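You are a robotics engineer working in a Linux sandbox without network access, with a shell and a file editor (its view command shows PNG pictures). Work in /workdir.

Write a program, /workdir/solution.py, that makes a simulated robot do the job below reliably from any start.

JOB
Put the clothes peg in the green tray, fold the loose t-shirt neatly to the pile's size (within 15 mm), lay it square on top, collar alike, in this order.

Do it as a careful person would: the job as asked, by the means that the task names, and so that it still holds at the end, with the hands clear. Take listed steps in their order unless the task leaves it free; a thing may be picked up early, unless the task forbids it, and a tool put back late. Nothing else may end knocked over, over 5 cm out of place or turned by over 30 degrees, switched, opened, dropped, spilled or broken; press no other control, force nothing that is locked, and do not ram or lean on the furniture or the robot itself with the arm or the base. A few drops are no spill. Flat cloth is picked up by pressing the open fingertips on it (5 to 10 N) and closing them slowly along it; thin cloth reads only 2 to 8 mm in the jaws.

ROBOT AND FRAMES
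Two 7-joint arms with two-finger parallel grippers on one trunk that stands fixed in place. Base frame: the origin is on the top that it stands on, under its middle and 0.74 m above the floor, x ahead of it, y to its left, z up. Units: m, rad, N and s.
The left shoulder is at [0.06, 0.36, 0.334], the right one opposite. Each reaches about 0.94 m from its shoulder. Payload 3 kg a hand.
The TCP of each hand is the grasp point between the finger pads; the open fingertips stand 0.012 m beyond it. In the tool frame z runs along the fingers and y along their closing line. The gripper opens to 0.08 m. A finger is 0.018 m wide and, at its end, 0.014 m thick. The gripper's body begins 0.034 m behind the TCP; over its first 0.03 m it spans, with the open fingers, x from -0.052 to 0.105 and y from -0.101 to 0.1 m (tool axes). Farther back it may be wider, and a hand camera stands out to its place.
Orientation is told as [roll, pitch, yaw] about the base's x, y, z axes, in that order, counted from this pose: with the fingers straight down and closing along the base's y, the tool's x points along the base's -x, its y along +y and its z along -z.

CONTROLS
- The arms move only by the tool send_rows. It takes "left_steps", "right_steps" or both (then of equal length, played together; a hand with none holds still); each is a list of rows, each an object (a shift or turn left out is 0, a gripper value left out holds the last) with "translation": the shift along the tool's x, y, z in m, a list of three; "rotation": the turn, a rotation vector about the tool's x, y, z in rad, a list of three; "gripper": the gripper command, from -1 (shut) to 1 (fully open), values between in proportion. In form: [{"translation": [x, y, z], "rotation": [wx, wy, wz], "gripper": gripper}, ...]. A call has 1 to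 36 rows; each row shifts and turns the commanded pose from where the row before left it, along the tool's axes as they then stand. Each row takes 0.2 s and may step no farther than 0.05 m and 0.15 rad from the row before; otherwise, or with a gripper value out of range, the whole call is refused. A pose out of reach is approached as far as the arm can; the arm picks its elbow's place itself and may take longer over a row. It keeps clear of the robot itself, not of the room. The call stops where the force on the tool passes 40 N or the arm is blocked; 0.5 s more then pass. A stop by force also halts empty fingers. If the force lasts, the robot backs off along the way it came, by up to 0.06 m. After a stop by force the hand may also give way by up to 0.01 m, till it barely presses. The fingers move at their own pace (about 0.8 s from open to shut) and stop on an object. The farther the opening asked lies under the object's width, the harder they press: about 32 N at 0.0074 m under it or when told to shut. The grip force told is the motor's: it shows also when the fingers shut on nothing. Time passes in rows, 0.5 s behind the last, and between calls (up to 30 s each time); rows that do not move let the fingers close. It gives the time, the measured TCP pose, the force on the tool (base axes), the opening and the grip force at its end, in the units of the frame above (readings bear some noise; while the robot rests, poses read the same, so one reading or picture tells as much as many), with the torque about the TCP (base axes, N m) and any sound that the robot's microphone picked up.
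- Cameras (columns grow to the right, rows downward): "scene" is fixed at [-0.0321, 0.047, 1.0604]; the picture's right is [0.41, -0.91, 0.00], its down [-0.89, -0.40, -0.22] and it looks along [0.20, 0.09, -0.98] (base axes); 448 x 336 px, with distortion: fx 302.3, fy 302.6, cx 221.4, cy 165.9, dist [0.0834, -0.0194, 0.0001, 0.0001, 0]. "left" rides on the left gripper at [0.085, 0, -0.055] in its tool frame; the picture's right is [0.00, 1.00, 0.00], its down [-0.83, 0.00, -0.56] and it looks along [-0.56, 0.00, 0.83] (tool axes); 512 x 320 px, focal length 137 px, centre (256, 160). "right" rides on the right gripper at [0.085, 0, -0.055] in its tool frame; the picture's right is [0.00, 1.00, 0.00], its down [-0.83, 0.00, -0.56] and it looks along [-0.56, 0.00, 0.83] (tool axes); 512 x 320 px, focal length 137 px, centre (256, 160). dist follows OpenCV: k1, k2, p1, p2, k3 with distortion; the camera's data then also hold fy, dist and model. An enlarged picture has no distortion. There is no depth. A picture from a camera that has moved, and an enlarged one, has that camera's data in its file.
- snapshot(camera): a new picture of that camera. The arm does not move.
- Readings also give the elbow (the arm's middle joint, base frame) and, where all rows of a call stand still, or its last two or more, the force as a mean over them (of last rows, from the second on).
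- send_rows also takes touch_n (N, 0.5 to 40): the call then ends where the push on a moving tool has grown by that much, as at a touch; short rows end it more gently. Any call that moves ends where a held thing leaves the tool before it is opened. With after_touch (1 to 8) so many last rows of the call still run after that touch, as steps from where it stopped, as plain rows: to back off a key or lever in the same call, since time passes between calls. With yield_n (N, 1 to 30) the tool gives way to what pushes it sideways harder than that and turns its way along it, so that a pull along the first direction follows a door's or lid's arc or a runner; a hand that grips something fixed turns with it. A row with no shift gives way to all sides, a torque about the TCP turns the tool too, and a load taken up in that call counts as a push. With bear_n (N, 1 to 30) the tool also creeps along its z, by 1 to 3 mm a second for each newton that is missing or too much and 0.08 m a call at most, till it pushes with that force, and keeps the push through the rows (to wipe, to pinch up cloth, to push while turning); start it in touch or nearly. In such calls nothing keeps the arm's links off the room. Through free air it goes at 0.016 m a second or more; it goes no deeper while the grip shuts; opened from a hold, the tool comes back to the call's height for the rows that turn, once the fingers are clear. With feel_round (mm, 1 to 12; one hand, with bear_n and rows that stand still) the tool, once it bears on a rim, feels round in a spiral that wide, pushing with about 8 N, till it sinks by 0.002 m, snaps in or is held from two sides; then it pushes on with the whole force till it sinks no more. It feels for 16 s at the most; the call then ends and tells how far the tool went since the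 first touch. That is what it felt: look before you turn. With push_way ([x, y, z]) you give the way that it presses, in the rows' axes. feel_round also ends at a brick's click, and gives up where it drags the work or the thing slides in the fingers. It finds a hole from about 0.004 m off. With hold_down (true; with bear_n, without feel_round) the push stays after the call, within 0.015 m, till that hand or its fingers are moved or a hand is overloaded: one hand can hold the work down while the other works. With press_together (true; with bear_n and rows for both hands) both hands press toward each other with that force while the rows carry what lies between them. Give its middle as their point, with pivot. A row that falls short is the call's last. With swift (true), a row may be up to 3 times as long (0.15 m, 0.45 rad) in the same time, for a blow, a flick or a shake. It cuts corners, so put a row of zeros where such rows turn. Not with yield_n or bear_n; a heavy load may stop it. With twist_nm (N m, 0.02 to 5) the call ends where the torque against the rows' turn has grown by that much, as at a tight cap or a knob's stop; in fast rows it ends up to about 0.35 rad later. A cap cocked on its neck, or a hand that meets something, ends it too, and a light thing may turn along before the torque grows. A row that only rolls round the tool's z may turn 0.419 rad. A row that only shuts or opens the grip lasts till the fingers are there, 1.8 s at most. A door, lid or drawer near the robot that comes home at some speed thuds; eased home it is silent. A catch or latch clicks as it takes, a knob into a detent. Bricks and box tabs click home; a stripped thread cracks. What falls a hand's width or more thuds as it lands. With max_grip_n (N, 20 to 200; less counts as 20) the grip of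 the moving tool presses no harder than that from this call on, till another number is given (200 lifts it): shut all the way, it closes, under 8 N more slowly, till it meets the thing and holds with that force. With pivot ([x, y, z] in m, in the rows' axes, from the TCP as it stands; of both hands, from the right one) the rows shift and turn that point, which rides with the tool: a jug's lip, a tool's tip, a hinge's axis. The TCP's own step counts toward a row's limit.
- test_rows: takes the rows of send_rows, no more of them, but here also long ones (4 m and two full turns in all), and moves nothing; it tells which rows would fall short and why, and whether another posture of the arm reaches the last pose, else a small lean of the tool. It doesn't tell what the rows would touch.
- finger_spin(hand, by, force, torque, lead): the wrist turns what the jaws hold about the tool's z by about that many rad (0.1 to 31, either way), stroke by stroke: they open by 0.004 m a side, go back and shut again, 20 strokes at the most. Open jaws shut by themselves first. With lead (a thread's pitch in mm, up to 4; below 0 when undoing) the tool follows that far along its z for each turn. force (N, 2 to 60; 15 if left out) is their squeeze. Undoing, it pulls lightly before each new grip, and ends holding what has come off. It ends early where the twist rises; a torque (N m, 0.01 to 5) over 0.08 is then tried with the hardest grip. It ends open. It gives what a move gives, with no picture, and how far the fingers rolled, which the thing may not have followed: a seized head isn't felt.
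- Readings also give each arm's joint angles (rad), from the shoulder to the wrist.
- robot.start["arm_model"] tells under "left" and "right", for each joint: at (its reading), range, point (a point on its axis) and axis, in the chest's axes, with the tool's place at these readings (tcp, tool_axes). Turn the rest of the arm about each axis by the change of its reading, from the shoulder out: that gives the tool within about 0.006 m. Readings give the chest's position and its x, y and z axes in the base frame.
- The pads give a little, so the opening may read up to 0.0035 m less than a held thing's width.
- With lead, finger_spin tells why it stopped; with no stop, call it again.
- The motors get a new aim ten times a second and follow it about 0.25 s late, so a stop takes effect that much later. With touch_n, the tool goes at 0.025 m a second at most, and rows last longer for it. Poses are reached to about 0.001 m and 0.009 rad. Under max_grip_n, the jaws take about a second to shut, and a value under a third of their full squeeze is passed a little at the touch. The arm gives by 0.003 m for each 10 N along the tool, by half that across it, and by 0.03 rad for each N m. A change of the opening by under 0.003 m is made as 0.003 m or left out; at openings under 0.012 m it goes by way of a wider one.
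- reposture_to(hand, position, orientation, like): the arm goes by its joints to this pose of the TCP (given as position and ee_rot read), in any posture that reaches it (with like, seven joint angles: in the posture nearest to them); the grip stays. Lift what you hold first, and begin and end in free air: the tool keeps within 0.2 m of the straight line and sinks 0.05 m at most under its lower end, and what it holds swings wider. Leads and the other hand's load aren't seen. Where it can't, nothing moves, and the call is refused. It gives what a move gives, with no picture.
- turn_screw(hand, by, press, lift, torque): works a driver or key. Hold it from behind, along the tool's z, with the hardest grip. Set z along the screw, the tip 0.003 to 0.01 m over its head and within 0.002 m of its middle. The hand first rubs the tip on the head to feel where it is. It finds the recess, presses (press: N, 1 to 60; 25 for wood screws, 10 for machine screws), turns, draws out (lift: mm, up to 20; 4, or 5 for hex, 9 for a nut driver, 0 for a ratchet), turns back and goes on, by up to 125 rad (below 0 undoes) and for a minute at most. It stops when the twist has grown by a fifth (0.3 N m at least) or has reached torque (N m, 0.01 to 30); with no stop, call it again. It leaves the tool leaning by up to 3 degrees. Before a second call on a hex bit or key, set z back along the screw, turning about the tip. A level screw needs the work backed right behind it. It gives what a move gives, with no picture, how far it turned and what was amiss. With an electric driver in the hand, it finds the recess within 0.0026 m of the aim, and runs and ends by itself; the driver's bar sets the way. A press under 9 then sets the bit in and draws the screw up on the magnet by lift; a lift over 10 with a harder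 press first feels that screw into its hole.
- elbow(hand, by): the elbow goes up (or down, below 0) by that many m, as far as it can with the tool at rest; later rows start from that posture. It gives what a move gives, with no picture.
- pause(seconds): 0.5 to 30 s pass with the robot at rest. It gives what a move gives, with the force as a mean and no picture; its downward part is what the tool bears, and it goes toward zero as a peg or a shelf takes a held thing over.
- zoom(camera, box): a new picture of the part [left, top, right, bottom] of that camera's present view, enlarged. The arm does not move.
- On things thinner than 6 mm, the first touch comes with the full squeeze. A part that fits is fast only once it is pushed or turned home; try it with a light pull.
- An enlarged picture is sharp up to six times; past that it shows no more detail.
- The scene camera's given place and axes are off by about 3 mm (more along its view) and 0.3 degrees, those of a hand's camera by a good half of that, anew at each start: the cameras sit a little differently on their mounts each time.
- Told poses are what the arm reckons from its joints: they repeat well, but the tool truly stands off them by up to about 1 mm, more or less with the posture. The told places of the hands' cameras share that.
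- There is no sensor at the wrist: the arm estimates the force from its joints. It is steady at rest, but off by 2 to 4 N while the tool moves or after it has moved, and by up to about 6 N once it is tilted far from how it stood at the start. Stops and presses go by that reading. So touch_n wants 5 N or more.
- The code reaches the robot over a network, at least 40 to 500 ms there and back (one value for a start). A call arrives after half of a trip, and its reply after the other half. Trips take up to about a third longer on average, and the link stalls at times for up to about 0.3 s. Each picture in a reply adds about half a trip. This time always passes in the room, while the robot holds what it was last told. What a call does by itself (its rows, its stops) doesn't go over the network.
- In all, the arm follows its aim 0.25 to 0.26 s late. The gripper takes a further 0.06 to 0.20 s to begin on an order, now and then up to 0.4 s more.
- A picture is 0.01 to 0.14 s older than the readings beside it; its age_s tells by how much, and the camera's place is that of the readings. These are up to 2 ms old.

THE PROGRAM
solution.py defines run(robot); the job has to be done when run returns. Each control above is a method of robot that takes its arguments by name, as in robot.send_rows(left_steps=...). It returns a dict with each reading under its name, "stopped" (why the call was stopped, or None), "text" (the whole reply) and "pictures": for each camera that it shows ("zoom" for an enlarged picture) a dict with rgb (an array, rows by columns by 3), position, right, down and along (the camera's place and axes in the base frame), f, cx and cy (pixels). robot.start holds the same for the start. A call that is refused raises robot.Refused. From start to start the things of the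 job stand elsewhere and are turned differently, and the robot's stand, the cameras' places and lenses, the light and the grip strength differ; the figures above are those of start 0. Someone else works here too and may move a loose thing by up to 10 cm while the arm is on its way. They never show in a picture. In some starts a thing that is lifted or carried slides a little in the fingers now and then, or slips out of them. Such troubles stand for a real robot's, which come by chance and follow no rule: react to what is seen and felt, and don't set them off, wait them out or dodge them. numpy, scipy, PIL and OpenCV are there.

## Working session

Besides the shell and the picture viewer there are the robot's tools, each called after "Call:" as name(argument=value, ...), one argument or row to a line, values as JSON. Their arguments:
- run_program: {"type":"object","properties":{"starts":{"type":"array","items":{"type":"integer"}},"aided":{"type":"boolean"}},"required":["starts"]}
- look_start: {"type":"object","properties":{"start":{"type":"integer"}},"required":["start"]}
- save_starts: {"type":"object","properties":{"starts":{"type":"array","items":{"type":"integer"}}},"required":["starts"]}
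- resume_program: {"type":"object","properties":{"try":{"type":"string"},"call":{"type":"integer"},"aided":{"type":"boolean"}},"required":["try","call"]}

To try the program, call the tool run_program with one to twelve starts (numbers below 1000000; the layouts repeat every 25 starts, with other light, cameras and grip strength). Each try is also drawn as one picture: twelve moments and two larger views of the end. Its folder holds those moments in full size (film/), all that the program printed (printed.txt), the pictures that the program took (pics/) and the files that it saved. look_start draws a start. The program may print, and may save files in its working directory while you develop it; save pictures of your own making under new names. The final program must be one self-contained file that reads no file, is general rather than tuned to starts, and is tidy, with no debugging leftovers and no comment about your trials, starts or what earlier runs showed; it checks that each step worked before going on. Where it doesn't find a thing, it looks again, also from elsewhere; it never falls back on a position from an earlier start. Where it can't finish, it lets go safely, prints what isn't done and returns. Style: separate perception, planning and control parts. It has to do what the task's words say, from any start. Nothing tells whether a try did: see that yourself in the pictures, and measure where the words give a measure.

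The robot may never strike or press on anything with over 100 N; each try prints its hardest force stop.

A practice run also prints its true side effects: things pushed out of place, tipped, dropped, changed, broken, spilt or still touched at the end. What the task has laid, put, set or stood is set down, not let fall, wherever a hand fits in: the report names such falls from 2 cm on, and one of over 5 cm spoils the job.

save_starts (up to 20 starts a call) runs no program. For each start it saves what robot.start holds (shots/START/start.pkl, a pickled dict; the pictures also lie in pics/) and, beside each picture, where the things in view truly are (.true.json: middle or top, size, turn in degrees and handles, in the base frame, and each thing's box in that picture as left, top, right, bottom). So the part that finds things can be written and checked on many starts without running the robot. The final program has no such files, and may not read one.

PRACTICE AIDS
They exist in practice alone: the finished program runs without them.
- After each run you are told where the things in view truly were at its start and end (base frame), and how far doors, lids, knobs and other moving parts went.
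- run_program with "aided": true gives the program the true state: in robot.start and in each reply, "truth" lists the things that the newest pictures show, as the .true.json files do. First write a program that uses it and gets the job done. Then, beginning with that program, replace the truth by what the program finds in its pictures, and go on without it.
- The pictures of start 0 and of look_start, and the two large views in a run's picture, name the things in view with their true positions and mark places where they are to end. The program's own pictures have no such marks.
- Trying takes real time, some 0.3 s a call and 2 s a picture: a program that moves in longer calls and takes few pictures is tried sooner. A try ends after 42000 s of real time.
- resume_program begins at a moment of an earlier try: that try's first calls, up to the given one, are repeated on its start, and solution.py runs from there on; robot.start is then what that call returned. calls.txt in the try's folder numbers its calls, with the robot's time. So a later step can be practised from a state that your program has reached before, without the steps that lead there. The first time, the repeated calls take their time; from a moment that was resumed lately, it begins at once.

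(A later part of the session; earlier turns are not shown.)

Call:
run_program(
  starts=[512,526,528,529,530,534,535,541,543,546,548,549],
)

```text
start 512: the program ran to its end; ended at 859 s after 413 calls; force stops 0; side effects: none; picture: runs/071_start512/film.png
truly, at the start (base frame, m): clothes peg middle [0.126, 0.004, 0.007], turned -87.0 degrees; green tray top [0.411, 0.49, 0.004], turned 169.0 degrees; orange t-shirt middle [0.236, 0.111, 0.022], its own corners (two of the hem, then the upper outer ends) [[0.292, 0.105, 0.003], [0.23, 0.108, 0.002], [0.24, 0.181, 0.001], [0.215, -0.01, 0.002]], the middle of its top edge [0.179, 0.104, 0.002], 22% lying open; green tray middle [0.411, 0.49, 0.014], turned 79.0 degrees; price sign middle [0.291, 0.657, 0.067], turned 45.0 degrees; folded orange t-shirt middle [0.54, 0.268, 0.031], turned 59.0 degrees; folded orange t-shirt middle [0.53, 0.276, 0.01], turned 56.0 degrees
truly, at the end (base frame, m): clothes peg middle [0.405, 0.494, 0.011], turned -102.0 degrees; green tray top [0.409, 0.491, 0.004], turned 168.0 degrees; orange t-shirt middle [0.557, 0.256, 0.055], its own corners (two of the hem, then the upper outer ends) [[0.469, 0.285, 0.055], [0.509, 0.325, 0.051], [0.561, 0.322, 0.05], [0.534, 0.18, 0.052]], the middle of its top edge [0.446, 0.301, 0.043], 27% lying open; green tray middle [0.409, 0.491, 0.014], turned 78.0 degrees; price sign middle [0.291, 0.657, 0.067], turned 45.0 degrees; folded orange t-shirt middle [0.537, 0.262, 0.031], turned 63.0 degrees; folded orange t-shirt middle [0.53, 0.27, 0.01], turned 61.0 degrees
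Setback after 326 s: the sides were not folded in neatly.

start 526: the program ran to its end; ended at 1452 s after 650 calls; force stops 0; side effects: none; picture: runs/071_start526/film.png
truly, at the start (base frame, m): clothes peg middle [0.279, 0.037, 0.007], turned 170.0 degrees; green tray top [0.538, -0.342, 0.004], turned 49.0 degrees; orange t-shirt middle [0.324, -0.285, 0.022], its own corners (two of the hem, then the upper outer ends) [[0.347, -0.335, 0.003], [0.318, -0.281, 0.002], [0.385, -0.252, 0.001], [0.208, -0.329, 0.002]], the middle of its top edge [0.288, -0.239, 0.002], 22% lying open; folded orange t-shirt middle [0.447, -0.589, 0.031], turned -27.0 degrees; green tray middle [0.538, -0.342, 0.014], turned -41.0 degrees; folded orange t-shirt middle [0.457, -0.58, 0.01], turned -30.0 degrees
truly, at the end (base frame, m): clothes peg middle [0.538, -0.341, 0.011], turned 141.0 degrees; green tray top [0.538, -0.342, 0.004], turned 49.0 degrees; orange t-shirt middle [0.427, -0.589, 0.055], its own corners (two of the hem, then the upper outer ends) [[0.433, -0.518, 0.061], [0.478, -0.537, 0.051], [0.528, -0.616, 0.052], [0.342, -0.565, 0.042]], the middle of its top edge [0.465, -0.473, 0.043], 28% lying open; green tray middle [0.538, -0.342, 0.014], turned -41.0 degrees; price sign middle [0.798, -0.291, 0.067], turned -45.0 degrees; folded orange t-shirt middle [0.432, -0.574, 0.031], turned -20.0 degrees; folded orange t-shirt middle [0.44, -0.573, 0.01], turned -24.0 degrees
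Setback after 459 s: the sides were not folded in neatly.
Setback after 773 s: the sides were not folded in neatly.

start 528: the program ran to its end; ended at 3201 s after 1296 calls; force stops 1, the hardest at 54 N; side effects: none; picture: runs/071_start528/film.png
truly, at the start (base frame, m): clothes peg middle [0.148, -0.014, 0.007], turned -112.0 degrees; green tray top [0.335, 0.396, 0.004], turned 141.0 degrees; orange t-shirt middle [0.225, 0.105, 0.022], its own corners (two of the hem, then the upper outer ends) [[0.276, 0.127, 0.003], [0.221, 0.099, 0.002], [0.193, 0.168, 0.001], [0.266, -0.011, 0.002]], the middle of its top edge [0.178, 0.071, 0.002], 22% lying open; price sign middle [0.291, 0.657, 0.067], turned 45.0 degrees; folded orange t-shirt middle [0.569, 0.266, 0.031], turned 36.0 degrees; green tray middle [0.335, 0.396, 0.014], turned 51.0 degrees; folded orange t-shirt middle [0.573, 0.283, 0.01], turned 33.0 degrees
truly, at the end (base frame, m): clothes peg middle [0.334, 0.404, 0.011], turned -129.0 degrees; green tray top [0.338, 0.409, 0.004], turned 143.0 degrees; orange t-shirt middle [0.581, 0.252, 0.054], its own corners (two of the hem, then the upper outer ends) [[0.518, 0.296, 0.057], [0.551, 0.331, 0.052], [0.621, 0.319, 0.057], [0.513, 0.193, 0.054]], the middle of its top edge [0.51, 0.344, 0.043], 27% lying open; green tray middle [0.338, 0.409, 0.014], turned 53.0 degrees; folded orange t-shirt middle [0.567, 0.262, 0.031], turned 41.0 degrees; price sign middle [0.291, 0.657, 0.067], turned 45.0 degrees; folded orange t-shirt middle [0.568, 0.275, 0.01], turned 38.0 degrees
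Setback after 798 s: the t-shirt was not folded across neatly.
Setback after 836 s: there is no room for the arms to make a move.
Setback after 1126 s: the fingers did not get down to the shirt.
Setback after 1152 s: the fingers did not get down to the shirt.
Setback after 1228 s: the sides were not folded in neatly.
Setback after 1288 s: what was carried did not get to its place.
Setback after 1989 s: there is no room for the arms to make a move.
Setback after 2088 s: the t-shirt could not be laid flat.
Setback after 2188 s: the fingers did not get down to the shirt.
Setback after 2235 s: what was carried did not get to its place.
Setback after 2247 s: a fold could not be made.
Setback after 2663 s: the sides were not folded in neatly.

start 529: the program ran to its end; ended at 3945 s after 1864 calls; force stops 0; side effects: none; picture: runs/071_start529/film.png
truly, at the start (base frame, m): clothes peg middle [0.284, -0.054, 0.007], turned -136.0 degrees; green tray top [0.638, -0.353, 0.004], turned 19.0 degrees; orange t-shirt middle [0.289, -0.348, 0.022], its own corners (two of the hem, then the upper outer ends) [[0.312, -0.398, 0.003], [0.283, -0.344, 0.002], [0.351, -0.315, 0.001], [0.173, -0.391, 0.002]], the middle of its top edge [0.254, -0.302, 0.002], 22% lying open; folded orange t-shirt middle [0.495, -0.619, 0.031], turned -49.0 degrees; folded orange t-shirt middle [0.51, -0.621, 0.01], turned -51.0 degrees; green tray middle [0.638, -0.353, 0.014], turned -71.0 degrees
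truly, at the end (base frame, m): clothes peg middle [0.642, -0.354, 0.011], turned 86.0 degrees; green tray top [0.638, -0.353, 0.004], turned 19.0 degrees; orange t-shirt middle [0.482, -0.62, 0.054], its own corners (two of the hem, then the upper outer ends) [[0.516, -0.529, 0.051], [0.556, -0.578, 0.044], [0.557, -0.635, 0.052], [0.42, -0.586, 0.053]], the middle of its top edge [0.541, -0.523, 0.043], 27% lying open; green tray middle [0.638, -0.353, 0.014], turned -71.0 degrees; price sign middle [0.833, -0.326, 0.067], turned -45.0 degrees; folded orange t-shirt middle [0.494, -0.604, 0.031], turned -35.0 degrees; folded orange t-shirt middle [0.495, -0.599, 0.01], turned -40.0 degrees
Setback after 386 s: the t-shirt was not folded across neatly.
Setback after 685 s: the sides were not folded in neatly.
Setback after 1010 s: the sides were not folded in neatly.
Setback after 1316 s: the t-shirt was not folded across neatly.
Setback after 1644 s: the sides were not folded in neatly.
Setback after 1953 s: the arms found no free way.
Setback after 2008 s: the fingers did not get down to the shirt.
Setback after 2475 s: what was carried did not get to its place.
Setback after 3113 s: the t-shirt does not lie square on the pile.
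Setback after 3394 s: the sides were not folded in neatly.

start 530: the program ran to its end; ended at 1191 s after 566 calls; force stops 1, the hardest at 40 N; side effects: none; picture: runs/071_start530/film.png
truly, at the start (base frame, m): clothes peg middle [0.226, -0.018, 0.007], turned -17.0 degrees; green tray top [0.161, 0.589, 0.004], turned -179.0 degrees; orange t-shirt middle [0.403, 0.226, 0.022], its own corners (two of the hem, then the upper outer ends) [[0.438, 0.27, 0.003], [0.402, 0.219, 0.002], [0.346, 0.267, 0.001], [0.494, 0.143, 0.002]], the middle of its top edge [0.378, 0.174, 0.002], 22% lying open; folded orange t-shirt middle [0.473, 0.506, 0.031], turned 91.0 degrees; folded orange t-shirt middle [0.462, 0.514, 0.01], turned 88.0 degrees
truly, at the end (base frame, m): clothes peg middle [0.162, 0.585, 0.011], turned 83.0 degrees; green tray top [0.162, 0.591, 0.004], turned -179.0 degrees; orange t-shirt middle [0.487, 0.501, 0.055], its own corners (two of the hem, then the upper outer ends) [[0.421, 0.476, 0.046], [0.439, 0.523, 0.051], [0.439, 0.5, 0.052], [0.477, 0.424, 0.054]], the middle of its top edge [0.367, 0.504, 0.043], 29% lying open; green tray middle [0.162, 0.591, 0.014], turned 91.0 degrees; price sign middle [-0.008, 0.62, 0.067], turned 90.0 degrees; folded orange t-shirt middle [0.474, 0.505, 0.031], turned 90.0 degrees; folded orange t-shirt middle [0.461, 0.509, 0.01], turned 88.0 degrees
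Setback after 465 s: the t-shirt does not lie square on the pile.
Setback after 691 s: what was carried did not get to its place.

start 534: the program ran to its end; ended at 815 s after 342 calls; force stops 0; side effects: none; picture: runs/071_start534/film.png
truly, at the start (base frame, m): clothes peg middle [0.12, -0.003, 0.007], turned -87.0 degrees; green tray top [0.407, 0.563, 0.004], turned 157.0 degrees; orange t-shirt middle [0.361, 0.198, 0.022], its own corners (two of the hem, then the upper outer ends) [[0.414, 0.215, 0.003], [0.356, 0.192, 0.002], [0.335, 0.263, 0.001], [0.391, 0.078, 0.001]], the middle of its top edge [0.311, 0.168, 0.002], 22% lying open; green tray middle [0.407, 0.563, 0.014], turned 67.0 degrees; price sign middle [0.362, 0.727, 0.067], turned 45.0 degrees; folded orange t-shirt middle [0.6, 0.351, 0.031], turned 57.0 degrees; folded orange t-shirt middle [0.59, 0.36, 0.01], turned 54.0 degrees
truly, at the end (base frame, m): clothes peg middle [0.412, 0.563, 0.011], turned -94.0 degrees; green tray top [0.407, 0.563, 0.004], turned 157.0 degrees; orange t-shirt middle [0.617, 0.341, 0.054], its own corners (two of the hem, then the upper outer ends) [[0.528, 0.357, 0.052], [0.556, 0.397, 0.057], [0.621, 0.386, 0.05], [0.571, 0.247, 0.05]], the middle of its top edge [0.518, 0.392, 0.043], 27% lying open; green tray middle [0.407, 0.563, 0.014], turned 67.0 degrees; price sign middle [0.362, 0.727, 0.067], turned 45.0 degrees; folded orange t-shirt middle [0.6, 0.349, 0.031], turned 61.0 degrees; folded orange t-shirt middle [0.591, 0.353, 0.01], turned 58.0 degrees

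start 535: the program ran to its end; ended at 633 s after 294 calls; force stops 0; side effects: none; picture: runs/071_start535/film.png
truly, at the start (base frame, m): clothes peg middle [0.134, 0.109, 0.007], turned -106.0 degrees; green tray top [0.366, 0.447, 0.004], turned 153.0 degrees; orange t-shirt middle [0.401, 0.164, 0.022], its own corners (two of the hem, then the upper outer ends) [[0.454, 0.179, 0.003], [0.396, 0.159, 0.002], [0.378, 0.23, 0.001], [0.426, 0.043, 0.002]], the middle of its top edge [0.35, 0.136, 0.002], 22% lying open; green tray middle [0.366, 0.447, 0.014], turned 63.0 degrees; folded orange t-shirt middle [0.655, 0.346, 0.031], turned 35.0 degrees; folded orange t-shirt middle [0.659, 0.362, 0.01], turned 32.0 degrees; price sign middle [0.362, 0.727, 0.067], turned 45.0 degrees
truly, at the end (base frame, m): clothes peg middle [0.366, 0.446, 0.011], turned 65.0 degrees; green tray top [0.366, 0.447, 0.004], turned 153.0 degrees; orange t-shirt middle [0.665, 0.337, 0.055], its own corners (two of the hem, then the upper outer ends) [[0.595, 0.388, 0.05], [0.644, 0.434, 0.049], [0.714, 0.37, 0.051], [0.623, 0.323, 0.051]], the middle of its top edge [0.599, 0.431, 0.043], 27% lying open; green tray middle [0.366, 0.447, 0.014], turned 63.0 degrees; price sign middle [0.362, 0.727, 0.067], turned 45.0 degrees; folded orange t-shirt middle [0.647, 0.353, 0.031], turned 36.0 degrees; folded orange t-shirt middle [0.649, 0.365, 0.01], turned 32.0 degrees
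Setback after 334 s: the fingers got no hold of the shirt.

start 541: the program ran to its end; ended at 636 s after 305 calls; force stops 0; side effects: none; picture: runs/071_start541/film.png
truly, at the start (base frame, m): clothes peg middle [0.126, 0.032, 0.007], turned 113.0 degrees; green tray top [0.393, 0.509, 0.004], turned 130.0 degrees; orange t-shirt middle [0.379, 0.208, 0.022], its own corners (two of the hem, then the upper outer ends) [[0.434, 0.201, 0.003], [0.372, 0.205, 0.002], [0.383, 0.278, 0.001], [0.356, 0.087, 0.002]], the middle of its top edge [0.321, 0.202, 0.002], 22% lying open; green tray middle [0.393, 0.509, 0.014], turned 40.0 degrees; folded orange t-shirt middle [0.608, 0.354, 0.031], turned 28.0 degrees; folded orange t-shirt middle [0.61, 0.365, 0.01], turned 25.0 degrees; price sign middle [0.362, 0.727, 0.067], turned 45.0 degrees
truly, at the end (base frame, m): clothes peg middle [0.391, 0.513, 0.011], turned -143.0 degrees; green tray top [0.393, 0.509, 0.004], turned 130.0 degrees; orange t-shirt middle [0.609, 0.336, 0.054], its own corners (two of the hem, then the upper outer ends) [[0.557, 0.391, 0.049], [0.596, 0.413, 0.052], [0.629, 0.374, 0.051], [0.56, 0.313, 0.05]], the middle of its top edge [0.546, 0.433, 0.043], 28% lying open; green tray middle [0.393, 0.509, 0.014], turned 40.0 degrees; price sign middle [0.362, 0.727, 0.067], turned 45.0 degrees; folded orange t-shirt middle [0.609, 0.349, 0.031], turned 33.0 degrees; folded orange t-shirt middle [0.608, 0.361, 0.01], turned 30.0 degrees

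start 543: the program ran to its end; ended at 467 s after 227 calls; force stops 0; side effects: none; picture: runs/071_start543/film.png
truly, at the start (base frame, m): clothes peg middle [0.108, 0.188, 0.007], turned -19.0 degrees; green tray top [0.438, 0.564, 0.004], turned 117.0 degrees; orange t-shirt middle [0.375, 0.156, 0.022], its own corners (two of the hem, then the upper outer ends) [[0.427, 0.176, 0.003], [0.371, 0.15, 0.002], [0.347, 0.22, 0.001], [0.411, 0.038, 0.002]], the middle of its top edge [0.327, 0.124, 0.002], 21% lying open; green tray middle [0.438, 0.564, 0.014], turned 27.0 degrees; folded orange t-shirt middle [0.594, 0.336, 0.031], turned 25.0 degrees; folded orange t-shirt middle [0.595, 0.346, 0.01], turned 22.0 degrees; price sign middle [0.362, 0.727, 0.067], turned 45.0 degrees
truly, at the end (base frame, m): clothes peg middle [0.427, 0.566, 0.011], turned 18.0 degrees; green tray top [0.438, 0.564, 0.004], turned 117.0 degrees; orange t-shirt middle [0.363, 0.101, 0.004], its own corners (two of the hem, then the upper outer ends) [[0.356, -0.175, 0.013], [0.125, 0.029, 0.013], [0.258, 0.331, 0.02], [0.62, 0.052, -0.004]], the middle of its top edge [0.476, 0.258, 0.002], 97% lying open
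Setback after 405 s: the arms found no free way.
Setback after 408 s: the arms found no free way.
Setback after 411 s: the arms found no free way.
Setback after 413 s: the arms found no free way.
Setback after 415 s: the arms found no free way.
Setback after 418 s: the arms found no free way.
Setback after 420 s: the arms found no free way.
Setback after 422 s: the arms found no free way.
Setback after 425 s: the arms found no free way.
Setback after 427 s: the arms found no free way.
Setback after 430 s: the arms found no free way.
Setback after 432 s: the arms found no free way.
Setback after 434 s: the arms found no free way.
Setback after 437 s: the arms found no free way.
Setback after 439 s: the arms found no free way.
Setback after 442 s: the arms found no free way.
Setback after 444 s: the arms found no free way.
Setback after 447 s: the arms found no free way.
Setback after 449 s: the arms found no free way.
Setback after 451 s: the arms found no free way.
Not done: fold the t-shirt neatly and lay it on the pile (the t-shirt did not come out neat).
Setback after 455 s: the arms found no free way.
Setback after 458 s: the arms found no free way.
Not done: put the pile back in its place.
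Setback after 460 s: the arms found no free way.
Setback after 462 s: the arms found no free way.
Not done: put the tray back in its place.
Setback after 465 s: the arms found no free way.
Not done: the peg no longer shows in the tray.

start 546: the program ran to its end; ended at 942 s after 396 calls; force stops 1, the hardest at 52 N; side effects: none; picture: runs/071_start546/film.png
truly, at the start (base frame, m): clothes peg middle [0.188, -0.034, 0.007], turned 89.0 degrees; green tray top [0.656, -0.362, 0.004], turned 31.0 degrees; orange t-shirt middle [0.36, -0.34, 0.022], its own corners (two of the hem, then the upper outer ends) [[0.338, -0.391, 0.003], [0.359, -0.333, 0.002], [0.426, -0.365, 0.001], [0.251, -0.283, 0.002]], the middle of its top edge [0.372, -0.284, 0.002], 22% lying open; folded orange t-shirt middle [0.475, -0.605, 0.031], turned -59.0 degrees; folded orange t-shirt middle [0.488, -0.608, 0.01], turned -61.0 degrees; green tray middle [0.656, -0.362, 0.014], turned -59.0 degrees
truly, at the end (base frame, m): clothes peg middle [0.66, -0.361, 0.011], turned -82.0 degrees; green tray top [0.656, -0.362, 0.004], turned 31.0 degrees; orange t-shirt middle [0.463, -0.621, 0.055], its own corners (two of the hem, then the upper outer ends) [[0.504, -0.529, 0.051], [0.544, -0.572, 0.057], [0.506, -0.68, 0.056], [0.417, -0.567, 0.051]], the middle of its top edge [0.541, -0.549, 0.051], 27% lying open; green tray middle [0.656, -0.362, 0.014], turned -59.0 degrees; price sign middle [0.833, -0.326, 0.067], turned -45.0 degrees; folded orange t-shirt middle [0.475, -0.608, 0.031], turned -43.0 degrees; folded orange t-shirt middle [0.483, -0.607, 0.01], turned -47.0 degrees

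start 548: the program ran to its end; ended at 868 s after 390 calls; force stops 0; side effects: none; picture: runs/071_start548/film.png
truly, at the start (base frame, m): clothes peg middle [0.176, 0.011, 0.007], turned 108.0 degrees; green tray top [0.518, -0.311, 0.004], turned 36.0 degrees; orange t-shirt middle [0.264, -0.181, 0.022], its own corners (two of the hem, then the upper outer ends) [[0.287, -0.232, 0.003], [0.258, -0.177, 0.002], [0.326, -0.149, 0.001], [0.149, -0.225, 0.002]], the middle of its top edge [0.229, -0.135, 0.002], 22% lying open; folded orange t-shirt middle [0.318, -0.427, 0.031], turned -46.0 degrees; folded orange t-shirt middle [0.333, -0.426, 0.01], turned -49.0 degrees; price sign middle [0.727, -0.22, 0.067], turned -45.0 degrees; green tray middle [0.518, -0.311, 0.014], turned -54.0 degrees
truly, at the end (base frame, m): clothes peg middle [0.515, -0.311, 0.011], turned 123.0 degrees; green tray top [0.518, -0.311, 0.004], turned 36.0 degrees; orange t-shirt middle [0.261, 0.13, 0.013], its own corners (two of the hem, then the upper outer ends) [[0.235, 0.194, 0.008], [0.306, 0.202, 0.015], [0.32, 0.17, 0.009], [0.255, 0.143, 0.005]], the middle of its top edge [0.226, 0.247, 0.002], 30% lying open; green tray middle [0.518, -0.311, 0.014], turned -54.0 degrees; price sign middle [0.727, -0.22, 0.067], turned -45.0 degrees; folded orange t-shirt middle [0.318, -0.427, 0.031], turned -46.0 degrees; folded orange t-shirt middle [0.333, -0.426, 0.01], turned -49.0 degrees
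Setback after 56 s: the fingers got no hold of the peg.
Setback after 389 s: the sides were not folded in neatly.
Setback after 787 s: the t-shirt was not folded across neatly.
Setback after 793 s: the arms found no free way.
Setback after 796 s: the arms found no free way.
Setback after 799 s: the arms found no free way.
Setback after 802 s: the arms found no free way.
Setback after 805 s: the arms found no free way.
Setback after 808 s: the arms found no free way.
Setback after 811 s: the arms found no free way.
Setback after 814 s: the arms found no free way.
Setback after 817 s: the arms found no free way.
Setback after 820 s: the arms found no free way.
Setback after 823 s: the arms found no free way.
Setback after 826 s: the arms found no free way.
Setback after 829 s: the arms found no free way.
Setback after 832 s: the arms found no free way.
Setback after 835 s: the arms found no free way.
Setback after 838 s: the arms found no free way.
Setback after 841 s: the arms found no free way.
Setback after 844 s: the arms found no free way.
Not done: fold the t-shirt neatly and lay it on the pile (the t-shirt did not come out neat).

start 549: the program ran to its end; ended at 939 s after 348 calls; force stops 0; side effects: none; picture: runs/071_start549/film.png
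truly, at the start (base frame, m): clothes peg middle [0.206, 0.084, 0.007], turned -26.0 degrees; green tray top [0.418, -0.244, 0.004], turned 43.0 degrees; orange t-shirt middle [0.16, -0.132, 0.022], its own corners (two of the hem, then the upper outer ends) [[0.152, -0.187, 0.003], [0.158, -0.126, 0.002], [0.23, -0.139, 0.001], [0.04, -0.106, 0.002]], the middle of its top edge [0.156, -0.075, 0.002], 22% lying open; folded orange t-shirt middle [0.283, -0.438, 0.031], turned -47.0 degrees; folded orange t-shirt middle [0.298, -0.439, 0.01], turned -50.0 degrees; price sign middle [0.657, -0.149, 0.067], turned -45.0 degrees; green tray middle [0.418, -0.244, 0.014], turned -47.0 degrees
truly, at the end (base frame, m): clothes peg middle [0.415, -0.242, 0.011], turned -47.0 degrees; green tray top [0.418, -0.244, 0.004], turned 43.0 degrees; orange t-shirt middle [0.254, -0.445, 0.055], its own corners (two of the hem, then the upper outer ends) [[0.286, -0.371, 0.055], [0.333, -0.408, 0.055], [0.305, -0.447, 0.055], [0.205, -0.402, 0.05]], the middle of its top edge [0.326, -0.364, 0.043], 28% lying open; green tray middle [0.418, -0.244, 0.014], turned -47.0 degrees; price sign middle [0.657, -0.149, 0.067], turned -45.0 degrees; folded orange t-shirt middle [0.26, -0.444, 0.031], turned -41.0 degrees; folded orange t-shirt middle [0.267, -0.443, 0.01], turned -44.0 degrees
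Setback after 193 s: there is no room for the arms to make a move.
```

```bash
cd /workdir; ls; wc -l src/*; cat runs/071_start543/printed.txt | tail -40; tail -30 runs/071_start543/calls.txt | cut -c1-250
```

```text
__pycache__
calllog.txt
dev
log.txt
old
pics
runs
shots
solution.py
src
start0
   115 src/10_geom.py
   232 src/20_see.py
   192 src/30_cloth.py
   371 src/40_arm.py
   727 src/50_plan.py
   274 src/60_control.py
   444 src/70_job.py
  2355 total
Setback after 405 s: the arms found no free way.
Setback after 408 s: the arms found no free way.
Setback after 411 s: the arms found no free way.
Setback after 413 s: the arms found no free way.
Setback after 415 s: the arms found no free way.
Setback after 418 s: the arms found no free way.
Setback after 420 s: the arms found no free way.
Setback after 422 s: the arms found no free way.
Setback after 425 s: the arms found no free way.
Setback after 427 s: the arms found no free way.
Setback after 430 s: the arms found no free way.
Setback after 432 s: the arms found no free way.
Setback after 434 s: the arms found no free way.
Setback after 437 s: the arms found no free way.
Setback after 439 s: the arms found no free way.
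Setback after 442 s: the arms found no free way.
Setback after 444 s: the arms found no free way.
Setback after 447 s: the arms found no free way.
Setback after 449 s: the arms found no free way.
Setback after 451 s: the arms found no free way.
Not done: fold the t-shirt neatly and lay it on the pile (the t-shirt did not come out neat).
Setback after 455 s: the arms found no free way.
Setback after 458 s: the arms found no free way.
Not done: put the pile back in its place.
Setback after 460 s: the arms found no free way.
Setback after 462 s: the arms found no free way.
Not done: put the tray back in its place.
Setback after 465 s: the arms found no free way.
Not done: the peg no longer shows in the tray.
198 433.7 s send_rows
199 434.5 s send_rows
200 436.1 s send_rows
201 436.9 s send_rows
202 438.5 s send_rows
203 439.3 s send_rows
204 441.0 s send_rows
205 441.8 s send_rows
206 443.4 s send_rows
207 444.2 s send_rows
208 445.8 s send_rows
209 446.6 s send_rows
210 448.2 s send_rows
211 449.0 s send_rows
212 450.6 s send_rows
213 451.4 s send_rows
214 453.1 s send_rows
215 453.8 s send_rows
216 454.6 s send_rows
217 455.4 s send_rows
218 457.0 s send_rows
219 457.8 s send_rows
220 459.4 s send_rows
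221 460.2 s send_rows
222 461.8 s send_rows
223 462.5 s send_rows
224 464.1 s send_rows
225 464.9 s send_rows
226 466.4 s send_rows
227 467.2 s send_rows
```

```bash
cd /workdir; cat src/60_control.py
```

```text
# ================================================================ control

CLEAR_HEIGHT, THIN_HOLD, THICKEST_HEAP = 0.2, 0.0016, 0.02
FIRM_GRIP, DRAG_PRESS, MOST_PUSH = 12.0, 8.0, 20.0


class Hands:
    """Moves the two arms; every move is rehearsed first and checked afterwards."""

    def __init__(self, robot, planner):
        self.robot, self.planner, self.reading = robot, planner, robot.start
        self.told_shut = dict.fromkeys(HANDS, False)

    def call(self, control, **arguments):
        try:
            reply = getattr(self.robot, control)(**arguments)
        except self.robot.Refused as refusal:
            raise NoRoom(f"the robot refused {control}") from refusal
        if "left_position" in reply:
            self.reading = reply
        return reply

    def send(self, rows, **options):
        for hand in rows:
            if "gripper" in rows[hand][-1]:
                self.told_shut[hand] = rows[hand][-1]["gripper"] == -1
        return self.call("send_rows", **{hand + "_steps": rows[hand] for hand in rows}, **options)

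    def joints(self, hands=HANDS):
        return {hand: np.array(self.reading[hand + "_joint angles"]) for hand in hands}

    def pose(self, hand):
        now = np.r_[self.reading[hand + "_position"], self.reading[hand + "_ee_rot"]]
        now[:3] += lean_shift(tool_axes(now[3:]))
        now[5] = self.planner.arms[hand].yaw_of(self.joints()[hand], now[5])
        return now

    def opening(self, hand):
        return self.reading[hand + "_gripper_width"]

    def holds(self, hand):
        return self.told_shut[hand] and self.opening(hand) > 0.0007

    def play(self, paths, step=0.045, opening=None, **options):
        """Sends rows through the waypoints. Returns whether the hands got to the last one."""
        paths = {hand: np.vstack([self.pose(hand), path]) for hand, path in paths.items()}
        counts, rows = steps_needed(paths.values(), step, 0.105), {}
        grip = {} if opening is None else {"gripper": 2 * opening / FULL_OPENING - 1}
        tracks = {hand: cut(path, counts) for hand, path in paths.items()}
        for hand, track in tracks.items():
            axes = tool_axes(track[:, 3:])
            shifts = np.einsum("nji,nj->ni", axes[:-1], np.diff(track[:, :3] - lean_shift(axes), axis=0))
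            turns = Rotation.from_matrix(axes[:-1].swapaxes(1, 2) @ axes[1:]).as_rotvec()
            rows[hand] = [{"translation": s.tolist(), "rotation": t.tolist(), **grip} for s, t in zip(shifts, turns)]
        for first in range(0, counts.sum(), 36):
            last = min(first + 36, counts.sum())
            reply = self.send({hand: rows[hand][first:last] for hand in rows}, **options)
            if reply["stopped"] or any(dist(self.pose(hand)[:3], tracks[hand][last, :3]) > 0.012 for hand in rows):
                return False
        return True

    def move(self, paths, slack, least=-0.02, **options):
        """Like play, after bending the hands' angles so that the arms stay clear."""
        paths = {hand: [self.pose(hand), *path] for hand, path in paths.items()}
        route, spare = self.planner.route(self.joints(), paths, [RIGID, *slack])
        if spare < least:
            raise NoRoom("there is no room for the arms to make a move")
        return self.play({hand: path[1:] for hand, path in route.items()}, **options)

    def set_opening(self, hands, opening):
        self.send(dict.fromkeys(hands, [{"gripper": 2 * opening / FULL_OPENING - 1}]))

    def reposture(self, hand, posture):
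        goal = self.planner.arms[hand].pose_at(posture)
        tcp = goal[:3] - lean_shift(tool_axes(goal[3:]))
        try:
            self.call("reposture_to", hand=hand, position=tcp.tolist(), orientation=wrap(goal[3:]).tolist(),
                      like=posture.tolist())
        except NoRoom:
            return False
        return np.abs(self.joints()[hand] - posture).max() < 0.5 and dist(self.pose(hand)[:3], goal[:3]) < 0.02

    def swing(self, hand, posture):
        """Takes one arm to a posture by its joints: at once, in two halves, or else by rows along that way."""
        halfway = (self.joints()[hand] + posture) / 2
        if self.reposture(hand, posture) or all(self.reposture(hand, stop) for stop in (halfway, posture)):
            return True
        path = self.planner.swing_path(hand, self.joints()[hand], posture)
        track = cut(np.array([[self.pose(hand), *path]]), [2] * len(path))
        spare = self.planner.rehearse(self.joints(), {hand: track})[0]
        return (spare - np.minimum(spare[0] - 0.004, 0)).min() > -0.008 and self.play({hand: path})

    def go_to(self, goals):
        """Brings the arms into the given postures through free air; draws them back first where no way is free."""
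        barred, leasts = [], [0.0, -0.004, -0.012, -0.02]
        while leasts and len(barred) < 16:
            swings = self.planner.transit(self.joints(), goals, barred, leasts[0])
            if swings is None:
                del leasts[0]
                for hand in goals:
                    self.draw_back(hand, max(self.pose(hand)[2], 0.28), 0.09)
                continue
            for hand, posture in swings:
                before = self.joints()
                if not self.swing(hand, posture):
                    barred.append((hand, before, posture))
                    break
            else:
                return
        raise NoRoom("the arms found no free way")

    def draw_back(self, hand, height, wanted):
        path = self.planner.way_out(self.joints(), hand, self.pose(hand), height, wanted)
        path = path[dist(path, self.pose(hand)) > 0.005]
        if len(path):
            self.play({hand: path})

    def rise(self, hands=HANDS):
        for hand in hands:
            if self.pose(hand)[2] < CLEAR_HEIGHT - 0.03:
                self.draw_back(hand, CLEAR_HEIGHT, COMFORT)

    def picture(self, hand, spot, radius):
        """A sharp picture of a round part of the table from where the hand is."""
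        wide = self.call("snapshot", camera=hand)["pictures"][hand]
        box = window(wide, spot, radius)
        return self.call("zoom", camera=hand, box=box)["pictures"]["zoom"] if box else wide

    def look(self, spot, radius, holder=None, highest=0.48):
        """Brings a free hand over a spot, the other one out of the way unless it is the holder, and takes a picture."""
        free = [hand for hand in HANDS if hand != holder]
        staying = self.joints([holder] if holder else [])
        hand, posture = self.planner.viewpoint(spot, min(0.03 + 1.45 * radius, highest), free, staying)
        self.rise(free)
        idle = {other: self.planner.park(other, spot, posture[None]) for other in free if other != hand}
        self.go_to({**idle, hand: posture})
        return self.picture(hand, spot, radius)

    def hover(self, route, idle):
        """Brings the hands to the first waypoints of a route and the idle arms to their postures."""
        self.rise(list(route) + [hand for hand in idle if not self.holds(hand)])
        free = {hand: posture for hand, posture in idle.items() if not self.holds(hand)}
        self.go_to({**free, **{hand: self.planner.arms[hand].posture(path[0]) for hand, path in route.items()}})
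        for hand, path in route.items():
            path[:, 5] += 2 * math.pi * round((self.pose(hand)[5] - path[0, 5]) / (2 * math.pi))

    def descend(self, route, opening, **options):
        """Goes down from the start of a route to where it takes hold. Returns whether the hands got there."""
        return (self.play({hand: [path[1]] for hand, path in route.items()}, opening=opening)
                and self.play({hand: [path[2]] for hand, path in route.items()}, step=0.015, **options))

    def shut(self, sweeps, thickness=0.0):
        """Closes the fingers slowly while each hand goes that far along their line.

        Returns the hands that hold nothing, or nothing of that thickness."""
        grips = np.linspace(2 * max(map(self.opening, sweeps)) / FULL_OPENING - 1, -1, 5)[1:]
        rows = {hand: [{"translation": [0, sweep / len(grips), 1e-4], "gripper": grip} for grip in grips]
                + [{"gripper": -1}] for hand, sweep in sweeps.items()}
        if self.send(rows)["stopped"] or any(self.reading[hand + "_grasp_force"] < FIRM_GRIP for hand in sweeps):
            self.set_opening(sweeps, 0)
        return [hand for hand in sweeps if not self.holds(hand) or self.opening(hand) < thickness]

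    def rests_on_heap(self, hand, goal):
        """Whether nothing but thick cloth can have stopped a hand short of its goal."""
        return dist(self.pose(hand)[:3], goal[:3]) < THICKEST_HEAP and self.planner.room.fixed_gap(goal[:2]) > 0.07

    def pinch(self, route, move):
        """Presses the open fingertips on the cloth where a route takes hold and closes them along it.

        A hand that has caught too little tries again, a little farther in."""
        starts = {hand: move.pinch_start(path[2]) for hand, path in route.items()}
        down = self.descend({hand: [*route[hand][:2], starts[hand][0]] for hand in route}, BITE, touch_n=MOST_PUSH)
        if not down and not all(self.rests_on_heap(hand, start) for hand, (start, _) in starts.items()):
            raise Trouble("the fingers did not get down to the shirt")
        thin = self.shut({hand: sweep for hand, (_, sweep) in starts.items()}, max(move.thickness, THIN_HOLD))
        for again, thickness in ((1, THIN_HOLD), (2, 0.0)):
            if thin:
                goals = {hand: starts[hand][0] + again * np.r_[0.004 * move.inward, -0.0005, 0, 0, 0] for hand in thin}
                self.set_opening(thin, 0.016)
                self.play({hand: [raised(self.pose(hand), goal[2] + 0.025)] for hand, goal in goals.items()})
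                self.play({hand: [raised(goal, goal[2] + 0.025)] * 2 + [goal] for hand, goal in goals.items()},
                          step=0.013, opening=BITE, touch_n=MOST_PUSH)
                thin = self.shut({hand: starts[hand][1] for hand in thin}, thickness)
        if thin:
            raise Trouble("the fingers got no hold of the shirt")

    def carry(self, paths, step):
        if not self.play(paths, step=step) or not all(self.holds(hand) for hand in paths):
            raise Trouble("what was carried did not get to its place")

    def let_go(self, move, route):
        """Opens a little, slides the fingers off what they held and lifts them to the route's last waypoints."""
        self.set_opening(list(route), move.release)
        if move.wipe.any():
            self.play({hand: [path[-2]] for hand, path in route.items()}, step=0.015)
        self.play({hand: [*(self.pose(hand) + move.retreat), path[-1]] for hand, path in route.items()})

    def take(self, moves, **choice):
        """Takes hold of the cloth for one of the moves. Returns that move and its route."""
        move, route, idle = self.planner.choose(moves, **choice)
        empty = {hand: path for hand, path in route.items() if not self.holds(hand)}
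        self.hover(empty, idle)
        self.pinch(empty, move)
        return move, route

    def refit(self, move, route=None):
        """The route of a move whose hold has been taken, fitted to how the arms really stand."""
        paths, slack = move.in_full()
        paths = {hand: np.vstack([self.pose(hand), path[3:]]) for hand, path in (route or paths).items()}
        fits = []
        for freedom in (0.3, 0.5, 0.7) if route else (1.0, 1.0, 1.0):
            if all(spare < 0.002 for _, spare in fits):
                fits.append(self.planner.route(self.joints(), paths, freedom * np.array([RIGID, *slack[3:]])))
        route, spare = max(fits, key=lambda fit: fit[1])
        if spare < min(-0.02, self.planner.spare(self.joints())[-1] - 0.002):
            raise NoRoom("there is no room for the arms to make a move")
        return {hand: path[1:] for hand, path in route.items()}

    def lay(self, move, route=None):
        """Goes on with a move whose hold has been taken, and lets go."""
        route = self.refit(move, route)
        self.carry({hand: path[:-2 - move.landing] for hand, path in route.items()}, move.step)
        if move.landing:
            self.call("pause", seconds=0.5)
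            self.carry({hand: path[-2 - move.landing:-2] for hand, path in route.items()}, move.step)
        self.let_go(move, route)

    def handle(self, moves, **choice):
        """Makes one of the moves with the cloth from taking hold to letting go. Returns that move."""
        move, route = self.take(moves, **choice)
        self.lay(move, route)
        return move

    def drag(self, route, idle, opening, load=0.0):
        """Bears down lightly with the open fingertips and slides what lies under them, with a load that high on it."""
        self.hover(route, idle)
        (hand, path), = route.items()
        if self.play({hand: [path[1], raised(path[2], path[2, 2] + 0.012 + load)]}, step=0.03, opening=opening):
            self.play({hand: [path[2]]}, step=0.002, touch_n=5)
        now = self.pose(hand)
        down = -tool_axes(now[3:])[2]
        stops = [raised(stop, now[2]) for stop in path[3:-2]]
        self.play({hand: [now] * 3 + stops}, step=0.012, bear_n=DRAG_PRESS, push_way=down.tolist())
        self.rise()

    def push(self, route, idle):
        """Lowers the open fingers beside a thing and slides it before them."""
        self.hover(route, idle)
        if self.descend(route, 0.065, touch_n=12):
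            self.play({hand: path[3:-2] for hand, path in route.items()}, step=0.02, touch_n=MOST_PUSH)
        self.rise()

    def set_down(self, spot):
        """Lowers whatever the hands still hold, near a spot if it hangs high, then opens and lifts them."""
        high = [hand for hand in HANDS if self.holds(hand) and self.pose(hand)[2] > 0.06]
        for hand in HANDS:
            if hand not in high:
                self.set_opening([hand], 0.035)
                self.rise([hand])
        if len(high) == 1 and self.pose(high[0])[2] > 0.16:
            hand, now = high[0], self.pose(high[0])
            path = np.array([pose(spot, now[2], now[5]), pose(spot, 0.1, now[5])])
            busy = self.planner.arms[hand].easy_posture(path)
            with contextlib.suppress(NoRoom):
                self.go_to({OTHER[hand]: self.planner.park(OTHER[hand], spot, busy)})
                self.move({hand: path}, [ALOFT, ALOFT])
        if high:
            with contextlib.suppress(NoRoom):
                self.move({hand: [pose(self.pose(hand)[:2], self.planner.room.level(self.pose(hand)[:2]) + 0.035,
                                       self.pose(hand)[5])] for hand in high}, [LEANING])
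            self.set_opening(high, 0.035)
        self.rise()
```

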